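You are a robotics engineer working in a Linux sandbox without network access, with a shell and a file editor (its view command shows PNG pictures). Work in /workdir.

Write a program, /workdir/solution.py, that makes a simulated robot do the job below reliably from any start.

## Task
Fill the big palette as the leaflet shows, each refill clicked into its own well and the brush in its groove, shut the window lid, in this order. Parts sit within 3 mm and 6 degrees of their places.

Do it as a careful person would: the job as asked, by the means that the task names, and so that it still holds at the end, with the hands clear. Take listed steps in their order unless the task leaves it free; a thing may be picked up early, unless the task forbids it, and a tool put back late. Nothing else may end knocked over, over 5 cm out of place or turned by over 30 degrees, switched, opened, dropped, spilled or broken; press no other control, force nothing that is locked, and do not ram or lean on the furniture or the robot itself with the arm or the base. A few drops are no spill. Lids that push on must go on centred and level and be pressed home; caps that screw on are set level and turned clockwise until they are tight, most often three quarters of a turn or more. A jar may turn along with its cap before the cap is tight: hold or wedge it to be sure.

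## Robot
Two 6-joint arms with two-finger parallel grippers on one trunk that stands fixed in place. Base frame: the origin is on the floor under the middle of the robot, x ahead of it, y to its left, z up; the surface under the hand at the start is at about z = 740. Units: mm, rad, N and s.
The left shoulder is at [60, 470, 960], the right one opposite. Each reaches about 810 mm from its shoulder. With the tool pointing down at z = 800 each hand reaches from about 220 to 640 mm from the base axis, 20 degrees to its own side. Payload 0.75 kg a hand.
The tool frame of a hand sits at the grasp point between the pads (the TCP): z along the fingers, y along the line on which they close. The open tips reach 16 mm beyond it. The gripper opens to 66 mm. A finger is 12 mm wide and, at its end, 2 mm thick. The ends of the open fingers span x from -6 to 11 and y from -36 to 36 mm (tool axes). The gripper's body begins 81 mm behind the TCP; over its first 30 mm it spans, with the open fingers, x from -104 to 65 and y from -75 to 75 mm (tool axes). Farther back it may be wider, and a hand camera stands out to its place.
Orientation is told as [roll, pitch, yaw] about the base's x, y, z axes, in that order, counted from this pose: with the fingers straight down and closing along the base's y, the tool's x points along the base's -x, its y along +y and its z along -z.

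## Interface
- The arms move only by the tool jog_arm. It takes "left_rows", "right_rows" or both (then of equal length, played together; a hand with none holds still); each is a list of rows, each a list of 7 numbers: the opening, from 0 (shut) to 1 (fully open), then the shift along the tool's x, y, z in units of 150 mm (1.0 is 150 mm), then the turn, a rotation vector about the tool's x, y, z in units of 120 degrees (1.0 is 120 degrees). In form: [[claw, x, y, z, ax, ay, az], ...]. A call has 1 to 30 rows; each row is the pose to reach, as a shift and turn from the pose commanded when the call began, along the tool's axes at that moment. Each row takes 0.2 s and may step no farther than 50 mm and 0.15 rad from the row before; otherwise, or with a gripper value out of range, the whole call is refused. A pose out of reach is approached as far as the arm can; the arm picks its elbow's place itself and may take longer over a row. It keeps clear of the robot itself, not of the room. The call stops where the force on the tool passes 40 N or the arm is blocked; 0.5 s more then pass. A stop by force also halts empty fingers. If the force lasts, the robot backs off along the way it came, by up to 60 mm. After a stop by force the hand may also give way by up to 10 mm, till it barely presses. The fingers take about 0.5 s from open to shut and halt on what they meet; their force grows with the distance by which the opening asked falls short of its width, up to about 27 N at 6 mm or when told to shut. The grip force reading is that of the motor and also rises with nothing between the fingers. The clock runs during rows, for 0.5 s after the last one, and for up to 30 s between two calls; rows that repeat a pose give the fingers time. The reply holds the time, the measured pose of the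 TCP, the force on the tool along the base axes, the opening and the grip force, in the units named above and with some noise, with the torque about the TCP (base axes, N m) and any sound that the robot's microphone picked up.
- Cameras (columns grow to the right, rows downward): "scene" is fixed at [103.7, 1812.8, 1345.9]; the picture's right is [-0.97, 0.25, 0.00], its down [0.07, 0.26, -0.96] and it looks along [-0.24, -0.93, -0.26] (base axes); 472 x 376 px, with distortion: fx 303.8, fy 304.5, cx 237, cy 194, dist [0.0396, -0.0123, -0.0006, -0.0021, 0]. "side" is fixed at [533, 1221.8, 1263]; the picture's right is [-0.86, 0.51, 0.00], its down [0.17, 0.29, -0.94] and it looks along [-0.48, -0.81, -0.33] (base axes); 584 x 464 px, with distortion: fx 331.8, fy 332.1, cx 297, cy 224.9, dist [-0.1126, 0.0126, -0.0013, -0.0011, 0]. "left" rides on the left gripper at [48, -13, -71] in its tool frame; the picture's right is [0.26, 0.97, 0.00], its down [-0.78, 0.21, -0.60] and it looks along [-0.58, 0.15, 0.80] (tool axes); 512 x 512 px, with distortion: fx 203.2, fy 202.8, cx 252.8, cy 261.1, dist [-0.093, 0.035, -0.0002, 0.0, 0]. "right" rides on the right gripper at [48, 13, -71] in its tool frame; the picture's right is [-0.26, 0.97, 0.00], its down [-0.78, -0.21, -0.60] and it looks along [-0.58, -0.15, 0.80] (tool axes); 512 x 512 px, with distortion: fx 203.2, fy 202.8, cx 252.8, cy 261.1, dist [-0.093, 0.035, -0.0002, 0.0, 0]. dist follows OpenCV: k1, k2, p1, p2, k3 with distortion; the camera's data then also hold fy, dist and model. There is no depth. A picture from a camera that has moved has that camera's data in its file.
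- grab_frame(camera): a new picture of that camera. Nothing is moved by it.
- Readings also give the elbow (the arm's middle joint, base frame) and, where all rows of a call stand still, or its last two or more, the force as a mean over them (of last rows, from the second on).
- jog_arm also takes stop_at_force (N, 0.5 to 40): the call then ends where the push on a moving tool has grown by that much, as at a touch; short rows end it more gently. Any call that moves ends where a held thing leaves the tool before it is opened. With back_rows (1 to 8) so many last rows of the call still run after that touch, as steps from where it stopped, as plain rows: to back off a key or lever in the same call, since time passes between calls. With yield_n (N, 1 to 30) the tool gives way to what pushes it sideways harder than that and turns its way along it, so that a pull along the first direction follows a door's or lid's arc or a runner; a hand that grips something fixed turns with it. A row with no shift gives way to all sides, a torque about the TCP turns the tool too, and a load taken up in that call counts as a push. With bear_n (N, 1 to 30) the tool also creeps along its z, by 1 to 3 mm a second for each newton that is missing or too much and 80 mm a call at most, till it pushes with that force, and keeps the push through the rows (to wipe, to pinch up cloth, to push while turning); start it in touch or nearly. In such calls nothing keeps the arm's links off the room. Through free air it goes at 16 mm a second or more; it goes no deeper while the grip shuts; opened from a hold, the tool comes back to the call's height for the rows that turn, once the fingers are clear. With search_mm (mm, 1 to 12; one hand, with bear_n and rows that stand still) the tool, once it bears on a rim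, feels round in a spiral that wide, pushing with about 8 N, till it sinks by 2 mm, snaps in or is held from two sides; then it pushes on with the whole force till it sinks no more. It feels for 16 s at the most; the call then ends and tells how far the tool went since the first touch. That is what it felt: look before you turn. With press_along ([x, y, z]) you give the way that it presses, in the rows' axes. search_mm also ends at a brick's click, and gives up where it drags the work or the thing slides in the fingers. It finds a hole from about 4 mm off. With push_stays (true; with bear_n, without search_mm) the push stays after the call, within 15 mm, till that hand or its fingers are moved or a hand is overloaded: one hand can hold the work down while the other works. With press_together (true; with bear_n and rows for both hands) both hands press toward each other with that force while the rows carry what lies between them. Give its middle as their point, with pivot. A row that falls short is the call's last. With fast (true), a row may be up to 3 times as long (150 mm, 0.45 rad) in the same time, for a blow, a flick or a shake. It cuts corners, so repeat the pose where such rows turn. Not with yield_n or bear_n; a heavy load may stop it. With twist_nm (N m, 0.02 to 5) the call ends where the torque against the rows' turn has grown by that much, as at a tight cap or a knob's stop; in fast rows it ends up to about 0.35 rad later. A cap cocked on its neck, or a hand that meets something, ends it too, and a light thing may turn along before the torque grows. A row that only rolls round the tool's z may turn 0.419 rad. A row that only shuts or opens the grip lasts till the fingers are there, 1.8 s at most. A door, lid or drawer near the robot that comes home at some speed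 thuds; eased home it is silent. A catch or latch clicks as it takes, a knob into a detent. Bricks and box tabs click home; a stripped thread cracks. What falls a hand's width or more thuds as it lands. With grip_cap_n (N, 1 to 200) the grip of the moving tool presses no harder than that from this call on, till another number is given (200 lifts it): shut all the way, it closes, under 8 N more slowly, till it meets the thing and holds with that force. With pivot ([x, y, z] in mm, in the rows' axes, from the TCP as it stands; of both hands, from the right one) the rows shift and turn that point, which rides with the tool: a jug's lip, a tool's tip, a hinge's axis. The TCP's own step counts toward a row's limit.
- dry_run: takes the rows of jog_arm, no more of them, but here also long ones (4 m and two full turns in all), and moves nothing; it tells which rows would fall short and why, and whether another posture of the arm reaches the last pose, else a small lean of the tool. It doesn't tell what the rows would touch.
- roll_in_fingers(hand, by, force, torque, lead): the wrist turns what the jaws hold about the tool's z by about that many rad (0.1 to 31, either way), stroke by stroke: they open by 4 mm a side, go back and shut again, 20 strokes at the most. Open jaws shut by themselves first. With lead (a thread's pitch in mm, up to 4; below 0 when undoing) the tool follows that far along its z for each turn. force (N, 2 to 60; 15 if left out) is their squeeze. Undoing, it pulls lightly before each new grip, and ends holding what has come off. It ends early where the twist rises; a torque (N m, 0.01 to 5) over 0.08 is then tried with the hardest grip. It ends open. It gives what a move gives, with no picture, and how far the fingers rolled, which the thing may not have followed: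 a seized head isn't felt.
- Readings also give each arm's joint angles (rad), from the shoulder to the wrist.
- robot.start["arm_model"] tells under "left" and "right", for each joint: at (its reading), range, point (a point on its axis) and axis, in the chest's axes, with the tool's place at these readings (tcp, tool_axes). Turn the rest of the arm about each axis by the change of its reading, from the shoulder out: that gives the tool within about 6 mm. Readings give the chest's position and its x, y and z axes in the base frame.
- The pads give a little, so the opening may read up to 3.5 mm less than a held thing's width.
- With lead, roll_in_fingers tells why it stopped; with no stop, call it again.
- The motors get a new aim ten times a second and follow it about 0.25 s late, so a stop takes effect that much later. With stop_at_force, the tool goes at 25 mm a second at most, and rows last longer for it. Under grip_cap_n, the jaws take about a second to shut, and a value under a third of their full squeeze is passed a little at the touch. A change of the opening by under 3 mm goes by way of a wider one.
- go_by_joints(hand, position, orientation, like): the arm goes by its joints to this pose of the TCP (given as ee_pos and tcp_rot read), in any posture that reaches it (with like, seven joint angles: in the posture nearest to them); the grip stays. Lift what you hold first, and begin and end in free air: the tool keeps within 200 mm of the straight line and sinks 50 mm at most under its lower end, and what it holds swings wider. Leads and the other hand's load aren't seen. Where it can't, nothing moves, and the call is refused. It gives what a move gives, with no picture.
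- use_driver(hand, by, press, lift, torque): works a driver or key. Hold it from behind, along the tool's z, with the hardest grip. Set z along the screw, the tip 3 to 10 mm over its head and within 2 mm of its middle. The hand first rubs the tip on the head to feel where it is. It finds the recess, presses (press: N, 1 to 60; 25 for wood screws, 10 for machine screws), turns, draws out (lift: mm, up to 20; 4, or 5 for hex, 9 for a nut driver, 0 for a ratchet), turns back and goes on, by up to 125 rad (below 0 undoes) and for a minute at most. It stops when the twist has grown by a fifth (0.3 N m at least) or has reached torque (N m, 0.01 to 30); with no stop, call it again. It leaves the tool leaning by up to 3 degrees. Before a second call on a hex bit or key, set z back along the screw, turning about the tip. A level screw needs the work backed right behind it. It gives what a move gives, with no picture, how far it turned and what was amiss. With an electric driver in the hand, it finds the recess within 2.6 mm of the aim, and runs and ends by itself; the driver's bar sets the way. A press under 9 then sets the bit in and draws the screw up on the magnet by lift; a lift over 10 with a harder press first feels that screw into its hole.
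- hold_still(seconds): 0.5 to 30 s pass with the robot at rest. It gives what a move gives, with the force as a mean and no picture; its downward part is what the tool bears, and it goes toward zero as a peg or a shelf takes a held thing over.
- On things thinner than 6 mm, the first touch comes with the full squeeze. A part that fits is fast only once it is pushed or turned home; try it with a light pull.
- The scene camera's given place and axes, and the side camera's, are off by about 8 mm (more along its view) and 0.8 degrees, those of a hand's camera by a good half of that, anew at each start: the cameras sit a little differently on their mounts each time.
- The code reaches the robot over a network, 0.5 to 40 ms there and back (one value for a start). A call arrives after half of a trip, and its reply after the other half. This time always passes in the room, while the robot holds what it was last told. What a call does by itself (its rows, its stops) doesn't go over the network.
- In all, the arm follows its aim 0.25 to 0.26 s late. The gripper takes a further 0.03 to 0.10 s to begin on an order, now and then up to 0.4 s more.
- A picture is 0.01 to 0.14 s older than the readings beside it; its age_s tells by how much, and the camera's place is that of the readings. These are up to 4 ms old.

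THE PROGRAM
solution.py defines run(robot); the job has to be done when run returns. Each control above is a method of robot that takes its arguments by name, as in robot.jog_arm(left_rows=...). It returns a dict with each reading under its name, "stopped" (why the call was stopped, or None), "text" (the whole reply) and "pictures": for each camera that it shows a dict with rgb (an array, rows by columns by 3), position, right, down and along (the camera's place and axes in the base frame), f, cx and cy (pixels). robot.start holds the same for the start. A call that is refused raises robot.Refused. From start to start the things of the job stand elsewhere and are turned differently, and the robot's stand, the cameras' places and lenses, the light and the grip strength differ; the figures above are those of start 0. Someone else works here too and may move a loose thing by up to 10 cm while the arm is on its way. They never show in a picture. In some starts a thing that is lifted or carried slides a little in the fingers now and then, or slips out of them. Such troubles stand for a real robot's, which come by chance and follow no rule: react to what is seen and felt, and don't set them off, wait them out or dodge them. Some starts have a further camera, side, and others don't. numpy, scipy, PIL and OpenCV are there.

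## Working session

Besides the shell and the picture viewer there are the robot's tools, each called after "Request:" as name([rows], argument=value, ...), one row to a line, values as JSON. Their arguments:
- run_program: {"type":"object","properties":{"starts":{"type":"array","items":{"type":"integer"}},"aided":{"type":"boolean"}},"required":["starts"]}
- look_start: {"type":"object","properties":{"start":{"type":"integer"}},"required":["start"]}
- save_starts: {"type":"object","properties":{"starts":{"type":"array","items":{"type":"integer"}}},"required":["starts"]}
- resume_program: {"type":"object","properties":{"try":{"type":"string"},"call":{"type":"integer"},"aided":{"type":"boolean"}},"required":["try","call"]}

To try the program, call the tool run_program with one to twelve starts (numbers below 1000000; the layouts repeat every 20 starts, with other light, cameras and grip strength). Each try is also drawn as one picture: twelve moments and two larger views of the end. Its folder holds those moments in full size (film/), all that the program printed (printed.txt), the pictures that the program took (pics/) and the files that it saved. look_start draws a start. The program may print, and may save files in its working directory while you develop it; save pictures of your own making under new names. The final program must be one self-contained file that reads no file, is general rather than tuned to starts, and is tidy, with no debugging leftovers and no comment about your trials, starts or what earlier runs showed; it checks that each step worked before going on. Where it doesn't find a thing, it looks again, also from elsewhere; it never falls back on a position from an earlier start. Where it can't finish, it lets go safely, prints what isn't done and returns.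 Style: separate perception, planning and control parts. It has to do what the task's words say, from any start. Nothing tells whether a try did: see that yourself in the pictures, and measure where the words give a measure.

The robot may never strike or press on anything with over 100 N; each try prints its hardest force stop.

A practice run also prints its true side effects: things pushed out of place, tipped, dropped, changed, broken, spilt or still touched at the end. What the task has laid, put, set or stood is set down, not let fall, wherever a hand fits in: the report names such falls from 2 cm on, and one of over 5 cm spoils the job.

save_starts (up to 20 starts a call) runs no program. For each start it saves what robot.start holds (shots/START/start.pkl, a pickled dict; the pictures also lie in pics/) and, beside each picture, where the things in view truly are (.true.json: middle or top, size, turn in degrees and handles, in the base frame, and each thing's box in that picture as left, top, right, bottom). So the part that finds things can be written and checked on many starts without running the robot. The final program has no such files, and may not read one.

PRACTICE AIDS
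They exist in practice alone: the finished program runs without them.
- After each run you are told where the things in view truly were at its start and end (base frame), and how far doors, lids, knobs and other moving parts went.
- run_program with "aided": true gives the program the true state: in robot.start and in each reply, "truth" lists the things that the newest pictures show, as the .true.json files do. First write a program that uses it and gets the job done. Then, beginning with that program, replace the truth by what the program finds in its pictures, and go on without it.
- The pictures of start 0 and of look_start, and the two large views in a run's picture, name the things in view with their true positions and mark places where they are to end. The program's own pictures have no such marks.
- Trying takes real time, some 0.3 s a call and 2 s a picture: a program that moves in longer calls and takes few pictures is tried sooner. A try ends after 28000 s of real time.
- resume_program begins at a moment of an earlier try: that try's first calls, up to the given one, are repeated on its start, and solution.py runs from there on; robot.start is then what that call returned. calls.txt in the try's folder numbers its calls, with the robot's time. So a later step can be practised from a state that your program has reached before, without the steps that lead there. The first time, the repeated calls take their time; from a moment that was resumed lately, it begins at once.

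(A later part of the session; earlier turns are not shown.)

```bash
cd /workdir && ls -la src dev && wc -l src/*.py && cat src/80_job.py
```

```text
dev:
total 204
drwxr-xr-x 3 agent agent 4096 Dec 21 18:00 .
drwxr-xr-x 9 agent agent 4096 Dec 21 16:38 ..
-rw-r--r-- 1 agent agent 1096 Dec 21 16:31 a1.py
-rw-r--r-- 1 agent agent 1151 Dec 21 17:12 a10.py
-rw-r--r-- 1 agent agent 2268 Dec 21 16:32 a2.py
-rw-r--r-- 1 agent agent 4379 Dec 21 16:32 a3.py
-rw-r--r-- 1 agent agent 1328 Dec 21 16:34 a4.py
-rw-r--r-- 1 agent agent  570 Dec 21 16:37 a5.py
-rw-r--r-- 1 agent agent 3239 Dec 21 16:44 a6.py
-rw-r--r-- 1 agent agent 2505 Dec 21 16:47 a7.py
-rw-r--r-- 1 agent agent 1274 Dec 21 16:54 a8.py
-rw-r--r-- 1 agent agent 1605 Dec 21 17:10 a9.py
-rw-r--r-- 1 agent agent  376 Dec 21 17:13 b1.py
-rw-r--r-- 1 agent agent  440 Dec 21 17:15 b2.py
-rw-r--r-- 1 agent agent 1485 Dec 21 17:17 b3.py
-rw-r--r-- 1 agent agent 1142 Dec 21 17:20 b4.py
-rw-r--r-- 1 agent agent  419 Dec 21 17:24 b5.py
-rw-r--r-- 1 agent agent  538 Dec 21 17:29 b6.py
-rw-r--r-- 1 agent agent  822 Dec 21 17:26 b7.py
-rw-r--r-- 1 agent agent  723 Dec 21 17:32 b8.py
-rw-r--r-- 1 agent agent 1836 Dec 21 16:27 base.py
-rw-r--r-- 1 agent agent  321 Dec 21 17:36 c1.py
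-rw-r--r-- 1 agent agent  564 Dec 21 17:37 c2.py
-rw-r--r-- 1 agent agent  358 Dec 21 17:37 c3.py
-rw-r--r-- 1 agent agent  885 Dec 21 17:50 c4.py
-rw-r--r-- 1 agent agent  698 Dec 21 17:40 c5.py
-rw-r--r-- 1 agent agent 1273 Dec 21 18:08 c6.py
-rw-r--r-- 1 agent agent  819 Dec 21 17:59 c7.py
-rw-r--r-- 1 agent agent  383 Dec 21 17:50 c8.py
-rw-r--r-- 1 agent agent  847 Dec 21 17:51 c9.py
-rw-r--r-- 1 agent agent  986 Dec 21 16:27 e1.py
-rw-r--r-- 1 agent agent  615 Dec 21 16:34 e2.py
-rw-r--r-- 1 agent agent 1060 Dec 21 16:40 e3.py
-rw-r--r-- 1 agent agent 1826 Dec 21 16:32 ed.py
-rw-r--r-- 1 agent agent 3790 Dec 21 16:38 fing.py
-rw-r--r-- 1 agent agent 2722 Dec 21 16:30 geo.py
-rw-r--r-- 1 agent agent 1392 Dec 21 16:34 kin.py
-rw-r--r-- 1 agent agent 1310 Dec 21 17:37 lib.py
-rw-r--r-- 1 agent agent  651 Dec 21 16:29 mont.py
drwxr-xr-x 2 agent agent 4096 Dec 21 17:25 src_v1
-rw-r--r-- 1 agent agent 4481 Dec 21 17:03 x0.py
-rw-r--r-- 1 agent agent 3151 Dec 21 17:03 x1.py
-rw-r--r-- 1 agent agent 1171 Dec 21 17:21 x2.py
-rw-r--r-- 1 agent agent  558 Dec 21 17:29 y0.py
-rw-r--r-- 1 agent agent 2085 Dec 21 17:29 y1.py
-rw-r--r-- 1 agent agent 5024 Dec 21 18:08 z0.py
-rw-r--r-- 1 agent agent  163 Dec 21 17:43 z1.py
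-rw-r--r-- 1 agent agent  312 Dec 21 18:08 z2.py

src:
total 104
drwxr-xr-x 2 agent agent  4096 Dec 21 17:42 .
drwxr-xr-x 9 agent agent  4096 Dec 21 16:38 ..
-rw-r--r-- 1 agent agent  4260 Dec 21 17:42 10_geometry.py
-rw-r--r-- 1 agent agent  2867 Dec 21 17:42 20_parts.py
-rw-r--r-- 1 agent agent 13320 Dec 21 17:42 30_edges.py
-rw-r--r-- 1 agent agent  7035 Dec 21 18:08 40_tracker.py
-rw-r--r-- 1 agent agent 14543 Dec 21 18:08 50_find.py
-rw-r--r-- 1 agent agent  2079 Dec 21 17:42 55_leaflet.py
-rw-r--r-- 1 agent agent  7503 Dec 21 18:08 60_plan.py
-rw-r--r-- 1 agent agent  8937 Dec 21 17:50 70_arm.py
-rw-r--r-- 1 agent agent 18532 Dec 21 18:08 80_job.py
  132 src/10_geometry.py
   64 src/20_parts.py
  275 src/30_edges.py
  137 src/40_tracker.py
  299 src/50_find.py
   42 src/55_leaflet.py
  159 src/60_plan.py
  182 src/70_arm.py
  410 src/80_job.py
 1700 total


# ======================================================================================
# Control: the job.
# ======================================================================================

class Workplace:
    """Moves the cameras about, and keeps track of the palette and the parts."""

    HOME_VIEWS = ((330, -90, 230), (400, -90, 260), (300, -200, 280), (330, 30, 280), (460, -150, 300))
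    NEAR_SPOTS = ((10, -200), (120, -200), (50, -80), (10, 190), (120, 190))
    FAR_SPOTS = ((0, 0), (140, 20), (150, -130), (70, -260), (-40, -160), (70, 100), (70, 250),
                 (-50, 190), (180, 200), (20, -340), (160, -330), (20, 330), (160, 330))
    TRAVEL_HEIGHT = 30.0

    def __init__(self, robot):
        self.arms = {side: Arm(robot, side) for side in ("left", "right")}
        self.parked, self.palette, self.parts, self.drawings = set(), None, [], []

    @property
    def seated(self):
        parts = [part for part in self.parts if part.is_seated]
        for part in parts:
            part.place = self.palette @ part.seat
        return parts

    def travel(self, arm, goal, height=TRAVEL_HEIGHT):
        """Go to a goal by way of a safe height."""
        over = [raised(end, max(height - end[2, 3], 0)) for end in (arm.hand, goal)]
        if np.linalg.norm((goal - arm.hand)[:2, 3]) < 8:
            over = []
        arm.move(*over, goal, stride=30.0)

    def park(self, arm):
        if arm.side not in self.parked:
            hand, goal = arm.hand, parking(arm.model.shoulder)
            aside = pose((hand[:3, 3] + goal[:3, 3]) / 2 + 50 * UP, goal[:3, :3])
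            arm.move(raised(hand, max(50 - hand[2, 3], 1)), aside, goal, stride=40.0)
            self.parked.add(arm.side)

    def use(self, side):
        """An arm to work with, once the other is out of its way."""
        self.park(self.arms["left" if side == "right" else "right"])
        arm = self.arms[side]
        if side in self.parked:
            self.parked.remove(side)
            toward = np.array([0, -math.copysign(130, arm.model.shoulder[1]), -50])
            arm.move(pose(toward) @ arm.hand, stride=40.0)
        return arm

    def doubt_palette(self, mm, degrees):
        for arm in self.arms.values():
            arm.tracker.doubt_palette(mm, degrees)

    def sight_palette(self, arm):
        """Search the arm's picture for the palette; the first time, calibrate the arm by it."""
        view = arm.view()
        if not arm.is_calibrated:
            mount = fit_mount(view.picture, arm.mount, FULL_OPENING)
            if mount.share < 0.92:
                return False
            view.mount = mount.place
        found = find_palette(view, self.seated)
        if found is None:
            return False
        rough, prior, fit = found
        self.drawings += find_drawings(view.picture)
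        if arm.is_calibrated or self.palette is None:
            self.palette = rough
            self.doubt_palette(15.0 * arm.is_calibrated, 6.0 * arm.is_calibrated)
        shift = self.palette @ inverse(rough)
        arm.tracker.expect(arm.joints, self.palette)
        self.palette = arm.tracker.learn(arm.joints, self.palette, prior.carried(shift), fit.carried(shift))
        if not arm.is_calibrated:
            view.hand, arm.mount, arm.is_calibrated = arm.hand, view.mount, True
            arm.gain = arm.gain * BOARD_GREY / board_colour(view, self.palette)
        return True

    def seek_palette(self, side):
        arm = self.use(side)
        arm.claw = 1.0
        last_seen = [] if self.palette is None else [(*self.palette[:2, 3], 200)]
        for x, y, height in last_seen + list(self.HOME_VIEWS):
            self.travel(arm, viewpoint(arm.tracker.shoulder, (x, y), height), 100.0)
            if self.sight_palette(arm):
                return
        raise Trouble("the palette is not to be seen")

    def look(self, arm, held=(), needs_palette=False):
        """Take a picture, and track the hand and the palette by it."""
        view = arm.view()
        prior = arm.tracker.expect(arm.joints, self.palette)
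        fit = fit_hand(view, self.palette, prior, self.seated, held)
        if fit.share > 0.45 and fit.found > 25:
            self.palette = arm.tracker.learn(arm.joints, self.palette, prior, fit)
            view.hand = arm.hand
        elif needs_palette:
            raise Trouble("the palette is not where it was")
        return view

    def nearer_side(self, target):
        return min(self.arms, key=lambda side: abs(self.arms[side].model.shoulder[1] - target[1]))

    def look_over(self, target, height=140.0, **options):
        """A view from above of a point on the bench, with the nearer arm."""
        arm = self.use(self.nearer_side(target))
        arm.claw = 1.0
        self.travel(arm, viewpoint(arm.tracker.shoulder, target, height), 90.0)
        return self.look(arm, **options)

    def look_over_palette(self, height=110.0):
        """A view of the whole palette, which is sought anew if it has been moved."""
        try:
            return self.look_over(self.palette[:3, 3], height, needs_palette=True)
        except Trouble:
            self.seek_palette(self.nearer_side(self.palette[:3, 3]))
            return self.look_over(self.palette[:3, 3], height, needs_palette=True)

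    def note_parts(self, view):
        """Take in the parts that a view shows; return those that were seen."""
        seen = []
        for found in find_refills(view) + find_brush(view):
            found.place = on_support(view, found)
            part = known_as(found, self.parts)
            if part is None:
                self.parts.append(found)
            elif not part.is_seated:
                part.place = found.place
            seen.append(part or found)
        return seen

    def survey(self):
        """Find the palette and the parts, and read the leaflet; return the parts in their order."""
        for side in [side for side, arm in self.arms.items() if not self.sight_palette(arm)]:
            self.seek_palette(side)
        for spot in self.NEAR_SPOTS + self.FAR_SPOTS:
            view = self.look_over(carry(self.palette, (*spot, 0)))
            self.note_parts(view)
            self.drawings += find_drawings(view.picture)
            brushes = [part for part in self.parts if part.shape is BRUSH]
            refills = [part for part in self.parts if part.shape is not BRUSH]
            reading = brushes and len(refills) >= len(WELLS) and read_leaflet(self.drawings, refills)
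            if reading:
                refills, brush_yaw = reading
                for part, (shape, middle) in zip(refills, WELLS):
                    part.seat = pose(middle + UP * (shape.height - WELL_DEPTH))
                brushes[0].seat = level_pose(*GROOVE_MIDDLE[:2], BRUSH.height - GROOVE.height, brush_yaw)
                self.parts = refills + brushes
                for part in self.parts:
                    part.stand = levelled(part.place)
                return list(self.parts)
        raise Trouble("the parts and the leaflet were not all found")

    def seek_part(self, part):
        """Look for a part in ever wider circles round where it last was."""
        last = part.place[:3, 3]
        around = [last + (x, y, 0) for x, y in ((0, 0), (-70, 0), (60, 0), (0, 80), (0, -80))]
        spots = [carry(self.palette, (*spot, 0)) for spot in self.NEAR_SPOTS + self.FAR_SPOTS]
        for target in around + sorted(spots, key=lambda spot: np.linalg.norm(spot - last)):
            if part in self.note_parts(self.look_over(target, 110.0)):
                return
        raise Trouble(f"one {part.shape.name} is not to be found")


class Filler:
    """Puts the parts into the palette."""

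    HOVER, CARRY_CLEARANCE, GRIP_FORCE = 24.0, 14.0, 12.0
    TRIES = 7

    def __init__(self, workplace):
        self.work = workplace

    @staticmethod
    def measure(view, part, covariance):
        """Refine a part's pose by a view from close by."""
        fit = fit_part(view, part, covariance)
        if fit.found < 15 or fit.share < 0.6 or not has_its_colours(view, replace(part, place=fit.place)):
            raise Trouble(f"the {part.shape.name} is not where it should be")
        part.place = fit.place

    @staticmethod
    def holds(arm, part):
        return abs(arm.opening + 1.0 - GRIP_WIDTH[part.shape]) < 3.5

    def check_grip(self, arm, part):
        if not self.holds(arm, part):
            raise Trouble(f"the {part.shape.name} is not between the fingers")

    def carried_over(self, part, place):
        """The pose above a place at which a part clears all else."""
        return raised(place, max(self.CARRY_CLEARANCE + part.shape.height - place[2, 3], 12))

    def take(self, arm, part, grip):
        """Close the fingers on a part; return its pose in the hand."""
        arm.claw = (GRIP_WIDTH[part.shape] + ROOM_TO_GRIP) / FULL_OPENING
        for _ in range(3):
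            hover = raised(levelled(part.place) @ grip, self.HOVER)
            self.work.travel(arm, hover)
            view = self.work.look(arm)
            self.measure(view, part, rough_spread(view, part.place, part.shape) + spread((2, 2, 0), 0))
            part.place = levelled(on_support(view, part))
            goal = part.place @ grip
            if np.linalg.norm((goal - hover)[:2, 3]) < 8:
                break
        arm.move(raised(goal, 9))
        arm.move(goal, stride=5.0)
        arm.settle(goal, (1.2, 1.2, 0.8), tries=6)
        arm.grip(0, grip_cap_n=self.GRIP_FORCE)
        held = inverse(arm.hand) @ part.place
        held[1, 3] = 0
        return held

    def bring(self, arm, part, held, place):
        """Carry a part over a place in the palette's frame; return the hand's pose for laying it."""
        work, goal = self.work, self.work.palette @ place
        for stop, stride in ((self.carried_over(part, part.place), 8.0),
                             (self.carried_over(part, goal), 20.0), (raised(goal, 11), 8.0)):
            self.check_grip(arm, part)
            try:
                arm.move(stop @ inverse(held), stride=stride)
            finally:
                part.place = arm.hand @ held
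        self.check_grip(arm, part)
        view = work.look(arm, [part], needs_palette=PALETTE.distance(place[None, :3, 3])[0] < 0)
        part.place = arm.hand @ held
        self.measure(view, part, slide_spread(arm.hand, part.shape))
        return aligned(arm.hand, part, work.palette @ place)

    def lay(self, arm, part, goal, forces):
        """Lower a part, nudge it home with light pushes, let go of it and rise."""
        arm.settle(raised(goal, 5.0), (0.7, 0.7, 1.2), tries=6)
        arm.move(raised(goal, 1.5), free=False)
        for force in forces:
            arm.push(goal, force)
            miss = step_between(goal, arm.hand)
            if arm.has_snapped() or (np.abs(miss[:2]).max() < 0.7 and miss[2] < 2.2):
                break
        arm.push(arm.hand, 1)
        self.let_go(arm, part)

    def let_go(self, arm, part):
        hand = arm.hand
        arm.grip(GRIP_WIDTH[part.shape] + ROOM_TO_RELEASE)
        arm.move(raised(hand, self.HOVER), free=False, stride=8.0)
        self.work.doubt_palette(1.5, 0.7)

    def put_back(self, arm, part, held, origin):
        """After a trouble, set a part that is still held down where it was taken."""
        if self.holds(arm, part):
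            arm.move(self.carried_over(part, arm.hand @ held) @ inverse(held),
                     self.carried_over(part, origin) @ inverse(held), stride=20.0)
            arm.move(raised(origin, 9) @ inverse(held))
            self.lay(arm, part, origin @ inverse(held), [2])
            part.place = origin
        else:
            self.let_go(arm, part)

    def press(self, arm, part, hand):
        """Press a refill home with the shut fingertips."""
        tilt = math.asin(-hand[2, 0])
        goal = pose((self.work.palette @ part.seat)[:3, 3], hand[:3, :3])
        goal = goal @ pose((-TIP_HALF_WIDTH * np.clip(tilt / (5 * DEG), -1, 1), 0, 0))
        arm.grip(0)
        arm.move(raised(goal, 6))
        arm.settle(raised(goal, 6), (1.5, 1.5, 2.0), tries=3)
        arm.move(raised(goal, 1.5), free=False)
        for force in (7, 11, 15, 20):
            arm.push(goal, force)
            if arm.has_snapped():
                break
        arm.push(arm.hand, 1)
        arm.move(raised(goal, self.HOVER), free=False, stride=10.0)
        self.work.doubt_palette(1.0, 0.5)
        if not arm.has_snapped():
            raise Trouble(f"the {part.shape.name} did not click")

    def advance(self, part):
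        """Bring a part into its seat, or to a stand that is on its way."""
        work = self.work
        trackers = {side: arm.tracker for side, arm in work.arms.items()}
        transfer, stand = next_transfer(trackers, part, work.palette, work.parts)
        if transfer is None:
            raise Trouble(f"the {part.shape.name} lies out of reach")
        place = (part.seat if stand is None else inverse(work.palette) @ stand) @ transfer.turned
        arm = work.use(transfer.side)
        held, origin = self.take(arm, part, transfer.grip), part.place
        try:
            goal = self.bring(arm, part, held, place)
        except Trouble:
            self.put_back(arm, part, held, origin)
            raise
        arm.heard.clear()
        self.lay(arm, part, goal, (2, 2, 3, 4, 4) if stand is None else [1.5])
        part.place = work.palette @ place
        view = work.look(arm, [part])
        part.place = work.palette @ place
        self.measure(view, part, spread((1.5, 1.5, 0.7), (2, 2, 0.01 if part.shape is ROUND else 2)))
        if stand is None:
            if not is_in_seat(part, work.palette):
                raise Trouble(f"the {part.shape.name} does not lie in its place")
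            if part.shape is not BRUSH:
                self.press(arm, part, goal)
            part.is_seated = True

    def seat(self, part):
        for _ in range(self.TRIES):
            try:
                self.advance(part)
                if part.is_seated:
                    return
            except Trouble as trouble:
                print(f"Looking again: {trouble}.")
                if part not in self.work.note_parts(self.work.look_over_palette()):
                    self.work.seek_part(part)
        raise Trouble(f"one {part.shape.name} would not go into its place")

    def fill(self, parts):
        """Seat the parts in their order, until a last look shows all of them in place."""
        for _ in range(3):
            for part in parts:
                if not part.is_seated:
                    self.seat(part)
            view = self.work.look_over_palette()
            for part in self.work.seated:
                part.is_seated = lies_in_seat(view, part, self.work.palette)
            if all(part.is_seated for part in parts):
                return
        raise Trouble("not all parts stay in their places")


class LidCloser:
    """Shuts the lid: raises it by its side wall till it stands, then lowers it on a finger."""

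    UPRIGHT = 84 * DEG

    def __init__(self, workplace):
        self.work = workplace
        side = workplace.nearer_side(workplace.palette[:3, 3])
        self.arm = workplace.use(side)
        self.way = math.copysign(1, carry(inverse(workplace.palette), self.arm.tracker.shoulder)[1])

    def move(self, *hands, **options):
        self.arm.move(*(self.work.palette @ hand for hand in hands), **options)

    def stand_up(self):
        work, arm, pinch = self.work, self.arm, pinch_on_lid(self.way, math.pi)
        arm.claw = 24 / FULL_OPENING
        work.travel(arm, work.palette @ hand_pose((75, self.way * 90, 45), 0, 10 * DEG))
        work.look(arm, needs_palette=True)
        self.move(raised(pinch, 22))
        self.move(raised(pinch, 10))
        self.move(pinch, stride=5.0)
        arm.settle(work.palette @ pinch, (2.0, 1.0, 1.0), tries=5)
        arm.grip(0, grip_cap_n=8.0)
        try:
            for angles in np.array_split(np.linspace(math.pi, self.UPRIGHT, 25)[1:], 2):
                if not 1.2 < arm.opening < 6:
                    raise Trouble("the lid is not between the fingers")
                self.move(*(pinch_on_lid(self.way, angle) for angle in angles), free=False)
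        finally:
            arm.grip(20)
            arm.move(arm.hand @ pose((0, 0, -35)), free=False, stride=10.0)
            work.doubt_palette(4.0, 2.0)

    def lower(self):
        work, arm, way = self.work, self.arm, self.way
        outside = fork_on_lid(way, self.UPRIGHT + 15 * DEG, 0, -40)
        self.move(nudged(outside, step_between(outside, inverse(work.palette) @ arm.hand) / 2
                         + (-15, 40 * way, 10, 0, 0, 0)))
        arm.claw = 1.0
        self.move(outside @ pose((0, way * 15, 0)))
        work.look(arm, needs_palette=True)
        self.move(fork_on_lid(way, self.UPRIGHT, 12, -10), fork_on_lid(way, self.UPRIGHT, 12), stride=8.0)
        arm.grip(0, grip_cap_n=3.0)
        if arm.opening < 5:
            arm.grip(FULL_OPENING)
            self.move(outside)
            raise Trouble("the lid does not stand")
        for opening, first, last in ((26, 78, 60), (40, 55, 30), (54, 26, 9)):
            arm.claw = opening / FULL_OPENING
            self.move(*(fork_on_lid(way, angle * DEG, opening) for angle in np.linspace(first, last, 7)),
                      free=False)
        low = fork_on_lid(way, 9 * DEG, 54)
        self.move(*(pose((0, way * out, -min(out / 2, 4))) @ low for out in range(2, 18, 2)), free=False)
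        self.move(pose((0, way * 20, 35)) @ low, free=False, stride=8.0)
        work.doubt_palette(2.0, 1.0)

    def press(self):
        """Press on the lid's front wall; its height tells if it is shut."""
        work, arm = self.work, self.arm
        top = hand_pose((3 - PALETTE.half_x, self.way * 20, LID.height), 0)
        arm.claw = 0.0
        self.move(raised(top, 30))
        work.look(arm)
        self.move(raised(top, 10))
        arm.settle(work.palette @ raised(top, 7), (1.5, 2.0, 2.0), tries=3)
        self.move(raised(top, 1), free=False, stride=4.0)
        for force in (4, 8, 12):
            arm.push(work.palette @ top, force)
        height = arm.hand[2, 3]
        arm.push(arm.hand, 1)
        self.move(raised(top, 40), free=False, stride=10.0)
        if abs(height - LID.height) > 2.5:
            raise Trouble("the lid is not shut")

    def shut(self):
        self.stand_up()
        self.lower()
        self.press()
```

```bash
cd /workdir && cat src/60_plan.py src/70_arm.py
```

```text
# ======================================================================================
# Planning: where to look from, and which hand takes a part in which way.
# ======================================================================================

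EASY_REACH, LONGEST_REACH, NEAREST_TO_TRUNK = 490.0, 570.0, 240.0
LONGEST_ROLL = 2.85
GRIP_DEPTH = {OBLONG: 4.0, ROUND: 4.0, BRUSH: 8.0}
GRIP_WIDTH = {OBLONG: 49.2, ROUND: 26.0, BRUSH: 12.0}
BRUSH_BALANCE = -8.0
TIP_HALF_WIDTH = 4.5
ROOM_TO_GRIP, ROOM_TO_RELEASE = 14.0, 6.0
TILTS = np.arange(-30, 41, 5) * DEG
RELAY_COST = 1.5
LID_GRIP_RADIUS, FORK_LEAN = 95.0, 35 * DEG


def wrist_of(hand):
    return carry(hand, (0, 0, -TIPS_TO_WRIST))


def viewpoint(shoulder, target, height):
    """A hand from which the target shows between the fingers. It leans where the arm is short."""
    hand = hand_pose((max(target[0] + 33 - 0.12 * height, NEAREST_TO_TRUNK + 20), target[1], height), 0)
    aim = np.array([*hand[:2, 3], 0.0])
    while np.linalg.norm(wrist_of(hand) - shoulder) > EASY_REACH + 40:
        toward = (shoulder - wrist_of(hand)) * (wrist_of(hand)[0] > NEAREST_TO_TRUNK + 25, 1, 0)
        toward /= np.linalg.norm(toward)
        if tilt_of(hand @ pose(axes=TOOL_AT_REST)) < 25 * DEG:
            hand = pose(aim, turn(np.cross(UP, toward) * DEG)) @ pose(-aim) @ hand
        else:
            hand = pose(10 * toward) @ hand
    return hand


def parking(shoulder):
    return hand_pose((shoulder[0] + 320, shoulder[1], 270), 0)


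def grip_on(shape, yaw, tilt):
    """The hand's pose in a part's frame. The lower corners of the fingertips set the depth."""
    contact = 5.0 * math.sin(tilt)
    depth = GRIP_DEPTH[shape] - (TIP_HALF_WIDTH - abs(contact)) * abs(math.sin(tilt))
    return hand_pose((BRUSH_BALANCE * (shape is BRUSH), 0, -depth), yaw, tilt) @ pose((-contact, 0, 0))


def strain(shoulder, hand):
    """How ill a pose suits the arm; infinite where it is out of reach."""
    wrist = wrist_of(hand)
    offset = wrist - shoulder
    reach = np.linalg.norm(offset)
    roll = abs(wrapped(math.atan2(offset[1], offset[0]) - math.atan2(-hand[0, 1], hand[1, 1])))
    if reach > LONGEST_REACH or roll > LONGEST_ROLL or wrist[0] < NEAREST_TO_TRUNK - 20:
        return math.inf
    return (max(reach - EASY_REACH, 0) / 50) ** 2 + (max(roll - 2.4, 0) / 0.4) ** 2 + reach / 1000


def crowding(hand, width, obstacles):
    """The share of the open fingertips that would come down on something."""
    tips = carry(hand, [(x, side * (width / 2 + out), 0) for x in (-6, 0, 6) for side in (-1, 1)
                        for out in (1, 4, 7, 10)])
    blocked = np.zeros(len(tips), bool)
    for shape, place in obstacles:
        points = carry(inverse(place), tips)
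        blocked |= (shape.distance(points) < 0) & (points[:, 2] < 1)
    return blocked.mean()


@dataclass
class Transfer:
    """How an arm takes a part (`grip`, in the part's frame), and how it turns it on its goal."""
    side: str
    grip: np.ndarray
    turned: np.ndarray
    cost: float


def is_well_in_reach(tracker, hand):
    """The shoulder needs room to lead its joint by the friction."""
    joints = tracker.posture(hand)
    return joints is not None and joints[1] < tracker.model.limits[1, 1] - 0.11


def best_transfer(trackers, shape, place, goal, obstacles):
    """The easiest way to bring a part from a place to a goal, or None."""
    yaws = {OBLONG: (90, -90), ROUND: range(0, 360, 30), BRUSH: (0, 180)}[shape]
    ends = {OBLONG: (90, -90), ROUND: (60, 90, 120, -60, -90, -120)}
    shoulders, options = {side: tracker.shoulder for side, tracker in trackers.items()}, []
    for (side, shoulder), tilt, yaw in product(shoulders.items(), TILTS, yaws):
        grip = grip_on(shape, yaw * DEG, tilt)
        cost = strain(shoulder, place @ grip) + ((tilt + 5 * DEG) / (22 * DEG)) ** 2
        if cost < math.inf:
            cost += 20 * crowding(place @ grip, GRIP_WIDTH[shape], obstacles)
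            for end in ends.get(shape, [yaw]):
                turned = level_pose(0, 0, 0, (end - yaw) * DEG)
                swing = abs(wrapped(yaw_of(goal @ turned) - yaw_of(place)))
                askew = (shape is ROUND) * abs(math.cos(end * DEG))
                options.append(Transfer(side, grip, turned, cost + 0.3 * swing + askew
                                        + strain(shoulder, goal @ turned @ grip)))
    for option in sorted(options, key=lambda option: option.cost)[:12]:
        hands = (place @ option.grip, goal @ option.turned @ option.grip)
        if option.cost < math.inf and all(is_well_in_reach(trackers[option.side], hand) for hand in hands):
            return option
    return None


def next_transfer(trackers, part, palette, parts):
    """A transfer, and the empty stand it leads to where the way needs both arms; else None for it."""
    others = [other for other in parts if other is not part]
    obstacles = [(PALETTE, palette)] + [(other.shape, other.place) for other in others]
    place, seat = levelled(part.place), palette @ part.seat
    direct = best_transfer(trackers, part.shape, place, seat, obstacles)
    best = (direct.cost if direct else math.inf), direct, None
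    for other in others + [part]:
        is_empty = all(np.linalg.norm((thing.place - other.stand)[:2, 3]) > 45 for thing in parts)
        if best[0] > 2 * RELAY_COST and other.shape is part.shape and is_empty and is_on_stand(other):
            legs = [best_transfer(trackers, part.shape, *ends, obstacles)
                    for ends in ((place, other.stand), (other.stand, seat))]
            if all(legs) and (cost := legs[0].cost + legs[1].cost + RELAY_COST) < best[0]:
                best = cost, legs[0], other.stand
    return best[1:]


def is_on_stand(part):
    return abs(part.stand[2, 3] - part.shape.height - SUPPORTS[0]) < 1


def aligned(hand, part, goal):
    """The hand's pose that puts the part it holds at a goal. A slight lean is left to right itself."""
    lean = np.cross(part.place[:3, 2], UP)
    lean *= max(1 - 2.5 * DEG / (np.linalg.norm(lean) + 1e-9), 0)
    swing = 0 if part.shape is ROUND else wrapped(yaw_of(goal) - yaw_of(part.place))
    return pose(goal[:3, 3], turn(UP * swing) @ turn(lean)) @ pose(-part.place[:3, 3]) @ hand


def lid_axes(angle):
    """The directions from the hinge to the lid's free edge and out of its window; shut is 0."""
    return np.array([(-math.cos(angle), 0, math.sin(angle)), (math.sin(angle), 0, math.cos(angle))])


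def pinch_on_lid(way, angle):
    """The hand, in the palette's frame, that pinches the lid's wall on the side `way` (+1 or -1).

    It leans back more slowly than the lid rises, so the wall pivots between the fingers."""
    along, outward = lid_axes(angle)
    pivot = HINGE + LID_GRIP_RADIUS * along + 2.0 * outward + (0, way * (LID.half_y - 1.2), 0)
    return hand_pose(pivot, 0, 22 * DEG + 0.38 * (math.pi - angle)) @ pose((0, 0, 2.5))


def fork_on_lid(way, angle, opening, depth=14.0):
    """The hand that comes from the side and has the lid's rim resting on its lower finger."""
    along, outward = lid_axes(angle)
    fingers = np.array([0, -way * math.sin(FORK_LEAN), -math.cos(FORK_LEAN)])
    across = outward - (outward @ fingers) * fingers
    across /= np.linalg.norm(across)
    rim = HINGE + LID_GRIP_RADIUS * along - HINGE[2] * outward + (0, way * LID.half_y, 0)
    axes = np.c_[np.cross(-way * across, fingers), -way * across, fingers]
    return pose(rim + depth * fingers + opening / 2 * across, axes)


# ======================================================================================
# Control: one arm with its camera. Goals are poses of the hand in the bench's frame.
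# ======================================================================================

class Trouble(Exception):
    """A step did not work."""


class Lag:
    """Learns how far from their aims the soft joints come to rest.

    A joint sags, and trails by its friction; both grow with the load on the shoulder."""

    def __init__(self):
        self.weights = np.ravel([(-1, 6, -2, -5, 1, 3), (0, 6, -2, 0, 2, 0),
                                 (3, 11.5, 7, 3, 2, 3), (0, 2.5, 0, 0, 0, 0)]) * 1e-3
        self.covariance = np.diag(np.ravel([(2, 5, 5, 8, 4, 6), (0.5, 2, 2, 1, 1, 1),
                                            (1, 2.5, 2, 1, 1, 1), (0.3, 1, 1, 0.3, 0.3, 0.3)]) * 1e-3) ** 2

    @staticmethod
    def features(load, headings):
        return np.hstack([np.eye(6), load * np.eye(6), -np.diag(headings), -load * np.diag(headings)])

    def expect(self, load, headings):
        return self.features(load, headings) @ self.weights

    def doubt(self, angle):
        self.covariance[:6, :6] += np.eye(6) * angle ** 2

    def learn(self, load, headings, travel, lag, slopes):
        features, to_joints = self.features(load, headings), np.linalg.inv(slopes)
        has_slid = travel * headings > 0.004
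        noise = (np.diag(np.where(has_slid, 0.002, self.weights[12:18] + 0.002) ** 2)
                 + to_joints @ spread(0.8, 0.15) @ to_joints.T)
        self.doubt(0.0007)
        gain = np.linalg.solve(features @ self.covariance @ features.T + noise,
                               features @ self.covariance).T
        self.weights = self.weights + gain @ (lag - features @ self.weights)
        self.covariance -= gain @ features @ self.covariance


class Arm:
    STIFFNESS = np.array([43.0, 265.0, 227.0, 10.0, 37.0, 10.4]) * 1e3
    ROW_MM, ROW_RAD, MOST_ROWS = 150.0, 120 * DEG, 30

    def __init__(self, robot, side):
        self.robot, self.side = robot, side
        self.model = ArmModel(robot.start, side)
        self.tracker, self.lag, self.heard = HandTracker(self.model), Lag(), []
        self.take(robot.start)
        self.aim, self.claw = self.joints, 1.0
        first = robot.start["pictures"][side]
        self.gain = np.full(3, 0.7 * 255 / np.percentile(first["rgb"], 80))
        self.mount = inverse(self.model.rest_tool @ TIPS_IN_TOOL) @ Picture(first, 1).camera_as_read
        self.is_calibrated = False

    def take(self, reply):
        """Take in the readings of a reply."""
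        self.heard += re.findall("[a-z]+", str(reply.get("heard", "")))
        self.opening = reply[f"{self.side}_grip_width"]
        coarse = np.array(reply[f"{self.side}_joint angles"])[ArmModel.JOINTS]
        axes = Rotation.from_euler("xyz", reply[f"{self.side}_tcp_rot"]).as_matrix()
        tool = pose(reply[f"{self.side}_ee_pos"], axes @ TOOL_AT_REST)
        fine = solve_joints(self.model.forward, tool, coarse)
        self.joints = coarse if fine is None else fine

    def has_snapped(self):
        """Tells if a refill was heard to snap in, and not to pop out since."""
        return [word for word in self.heard if word in ("snap", "pop")][-1:] == ["snap"]

    @property
    def hand(self):
        return self.tracker.forward(self.joints)[0]

    def load(self, joints):
        return (-self.model.forward(joints, HandTracker.HAND_WEIGHT)[1][2, 1] - 450) / 100

    def view(self):
        data = self.robot.grab_frame(camera=self.side)["pictures"][self.side]
        return View(Picture(data, self.gain), self.mount, self.opening, self.hand)

    def play(self, aims, **options):
        """Send joint aims as rows; tell if all of them were run."""
        aims = [self.aim] + list(aims)
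        tools = [self.model.forward(aim)[0] for aim in aims]
        rows = []
        for index in range(1, len(aims)):
            step = step_between(tools[index - 1], tools[index])
            count = math.ceil(max(np.linalg.norm(step[:3]) / 42, np.linalg.norm(step[3:]) / 0.135, 1))
            rows += list(np.linspace(aims[index - 1], aims[index], count + 1)[1:])
        return all(self.send(rows[first:first + self.MOST_ROWS], options)
                   for first in range(0, len(rows), self.MOST_ROWS))

    def send(self, aims, options):
        back = inverse(self.model.forward(self.aim)[0])
        steps = [back @ self.model.forward(aim)[0] for aim in aims]
        rows = [[float(value) for value in (self.claw, *step[:3, 3] / self.ROW_MM,
                                            *turn_vector(step[:3, :3]) / self.ROW_RAD)]
                for step in steps]
        reply = self.robot.jog_arm(**{f"{self.side}_rows": rows}, **options)
        self.take(reply)
        self.aim = self.joints if reply["stopped"] else aims[-1]
        return not reply["stopped"]

    def path(self, goals, stride):
        """Joint angles along straight lines through the goals; the wrist rolls the way it can."""
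        place, joints, path = self.hand, self.joints, []
        for goal in goals:
            last = self.tracker.posture(goal)
            if last is None:
                raise Trouble(f"the {self.side} arm does not reach there")
            roll = self.model.handedness * ((last - joints)[0] - (last - joints)[5])
            step = step_between(place, nudged(goal, np.r_[0, 0, 0, -roll * UP]))
            count = math.ceil(max(np.linalg.norm(step[:3]) / stride,
                                  (np.linalg.norm(step[3:]) + abs(roll)) / 0.11, 1e-6))
            for share in np.arange(1, count + 1) / count:
                between = nudged(nudged(place, step * share), np.r_[0, 0, 0, share * roll * UP])
                guess = joints + (last - joints) / (count * (1 - share) + 1)
                solved = solve_joints(self.tracker.forward, between, guess)
                joints = guess if solved is None else solved
                path.append(joints)
            place = goal
        return path

    def follow(self, path, free=True, **options):
        """Run along joint angles, leading each joint by its lag."""
        first, headings, aims = self.joints, np.zeros(6), []
        for before, joints in zip([first] + path, path):
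            headings = np.clip(headings + (joints - before) / 0.002, -1, 1)
            aims.append(joints - self.lag.expect(self.load(joints), headings))
        if not self.play(aims + aims[-1:], **options):
            return False
        load, slopes = self.load(self.joints), self.model.forward(self.joints)[1]
        if np.linalg.norm(slopes[:3] @ (self.joints - path[-1])) > 16:
            self.aim = self.joints - self.lag.expect(load, headings)
            self.lag.doubt(0.01)
            return False
        if free:
            self.lag.learn(load, headings, self.joints - first, self.joints - self.aim, slopes)
        return True

    def move(self, *goals, stride=25.0, **options):
        if not self.follow(self.path(goals, stride), **options):
            raise Trouble(f"the {self.side} arm was held up on its way")

    def settle(self, goal, tolerance=(0.6, 0.6, 1.0), tries=8):
        """Correct the hand's place until it is that near the goal; tell if it got there."""
        scale = np.r_[tolerance, np.full(3, 1.2 * DEG)]
        for _ in range(tries):
            hand, slopes = self.tracker.forward(self.joints)
            miss, slopes = step_between(hand, goal) / scale, slopes / scale[:, None]
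            if np.abs(miss).max() < 1:
                return True
            self.follow([self.joints + fewest_joints(slopes, miss)])
        return np.abs(step_between(self.hand, goal) / scale).max() < 1

    def push(self, goal, force):
        """Aim so that the hand, resting on something, bears down on it above the goal."""
        goal = raised(goal, self.hand[2, 3] - goal[2, 3])
        joints = self.path([goal], 50.0)[-1]
        bend = self.tracker.forward(joints)[1][2] * -force / self.STIFFNESS
        headings = np.clip((joints - self.joints) / 0.002 + bend / 0.004, -1, 1)
        aim = joints + bend - self.lag.expect(self.load(joints), headings)
        return self.play([(self.aim + aim) / 2, aim])

    def grip(self, opening, **options):
        self.claw = float(np.clip(opening / FULL_OPENING, 0, 1))
        self.play([self.aim] * 2, **options)


def fewest_joints(slopes, miss, jitter=0.002):
    """The joint step with the least expected miss, given that each joint that moves jitters."""
    best = (np.inf, None)
    for mask in range(1, 64):
        used = (mask >> np.arange(6)) & 1 > 0
        step = np.zeros(6)
        step[used] = np.linalg.lstsq(slopes[:, used], miss, rcond=None)[0]
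        cost = ((slopes @ step - miss) ** 2).sum() + 0.5 * ((slopes[:, used] * jitter) ** 2).sum()
        best = min(best, (cost, step), key=lambda option: option[0])
    return best[1]
```

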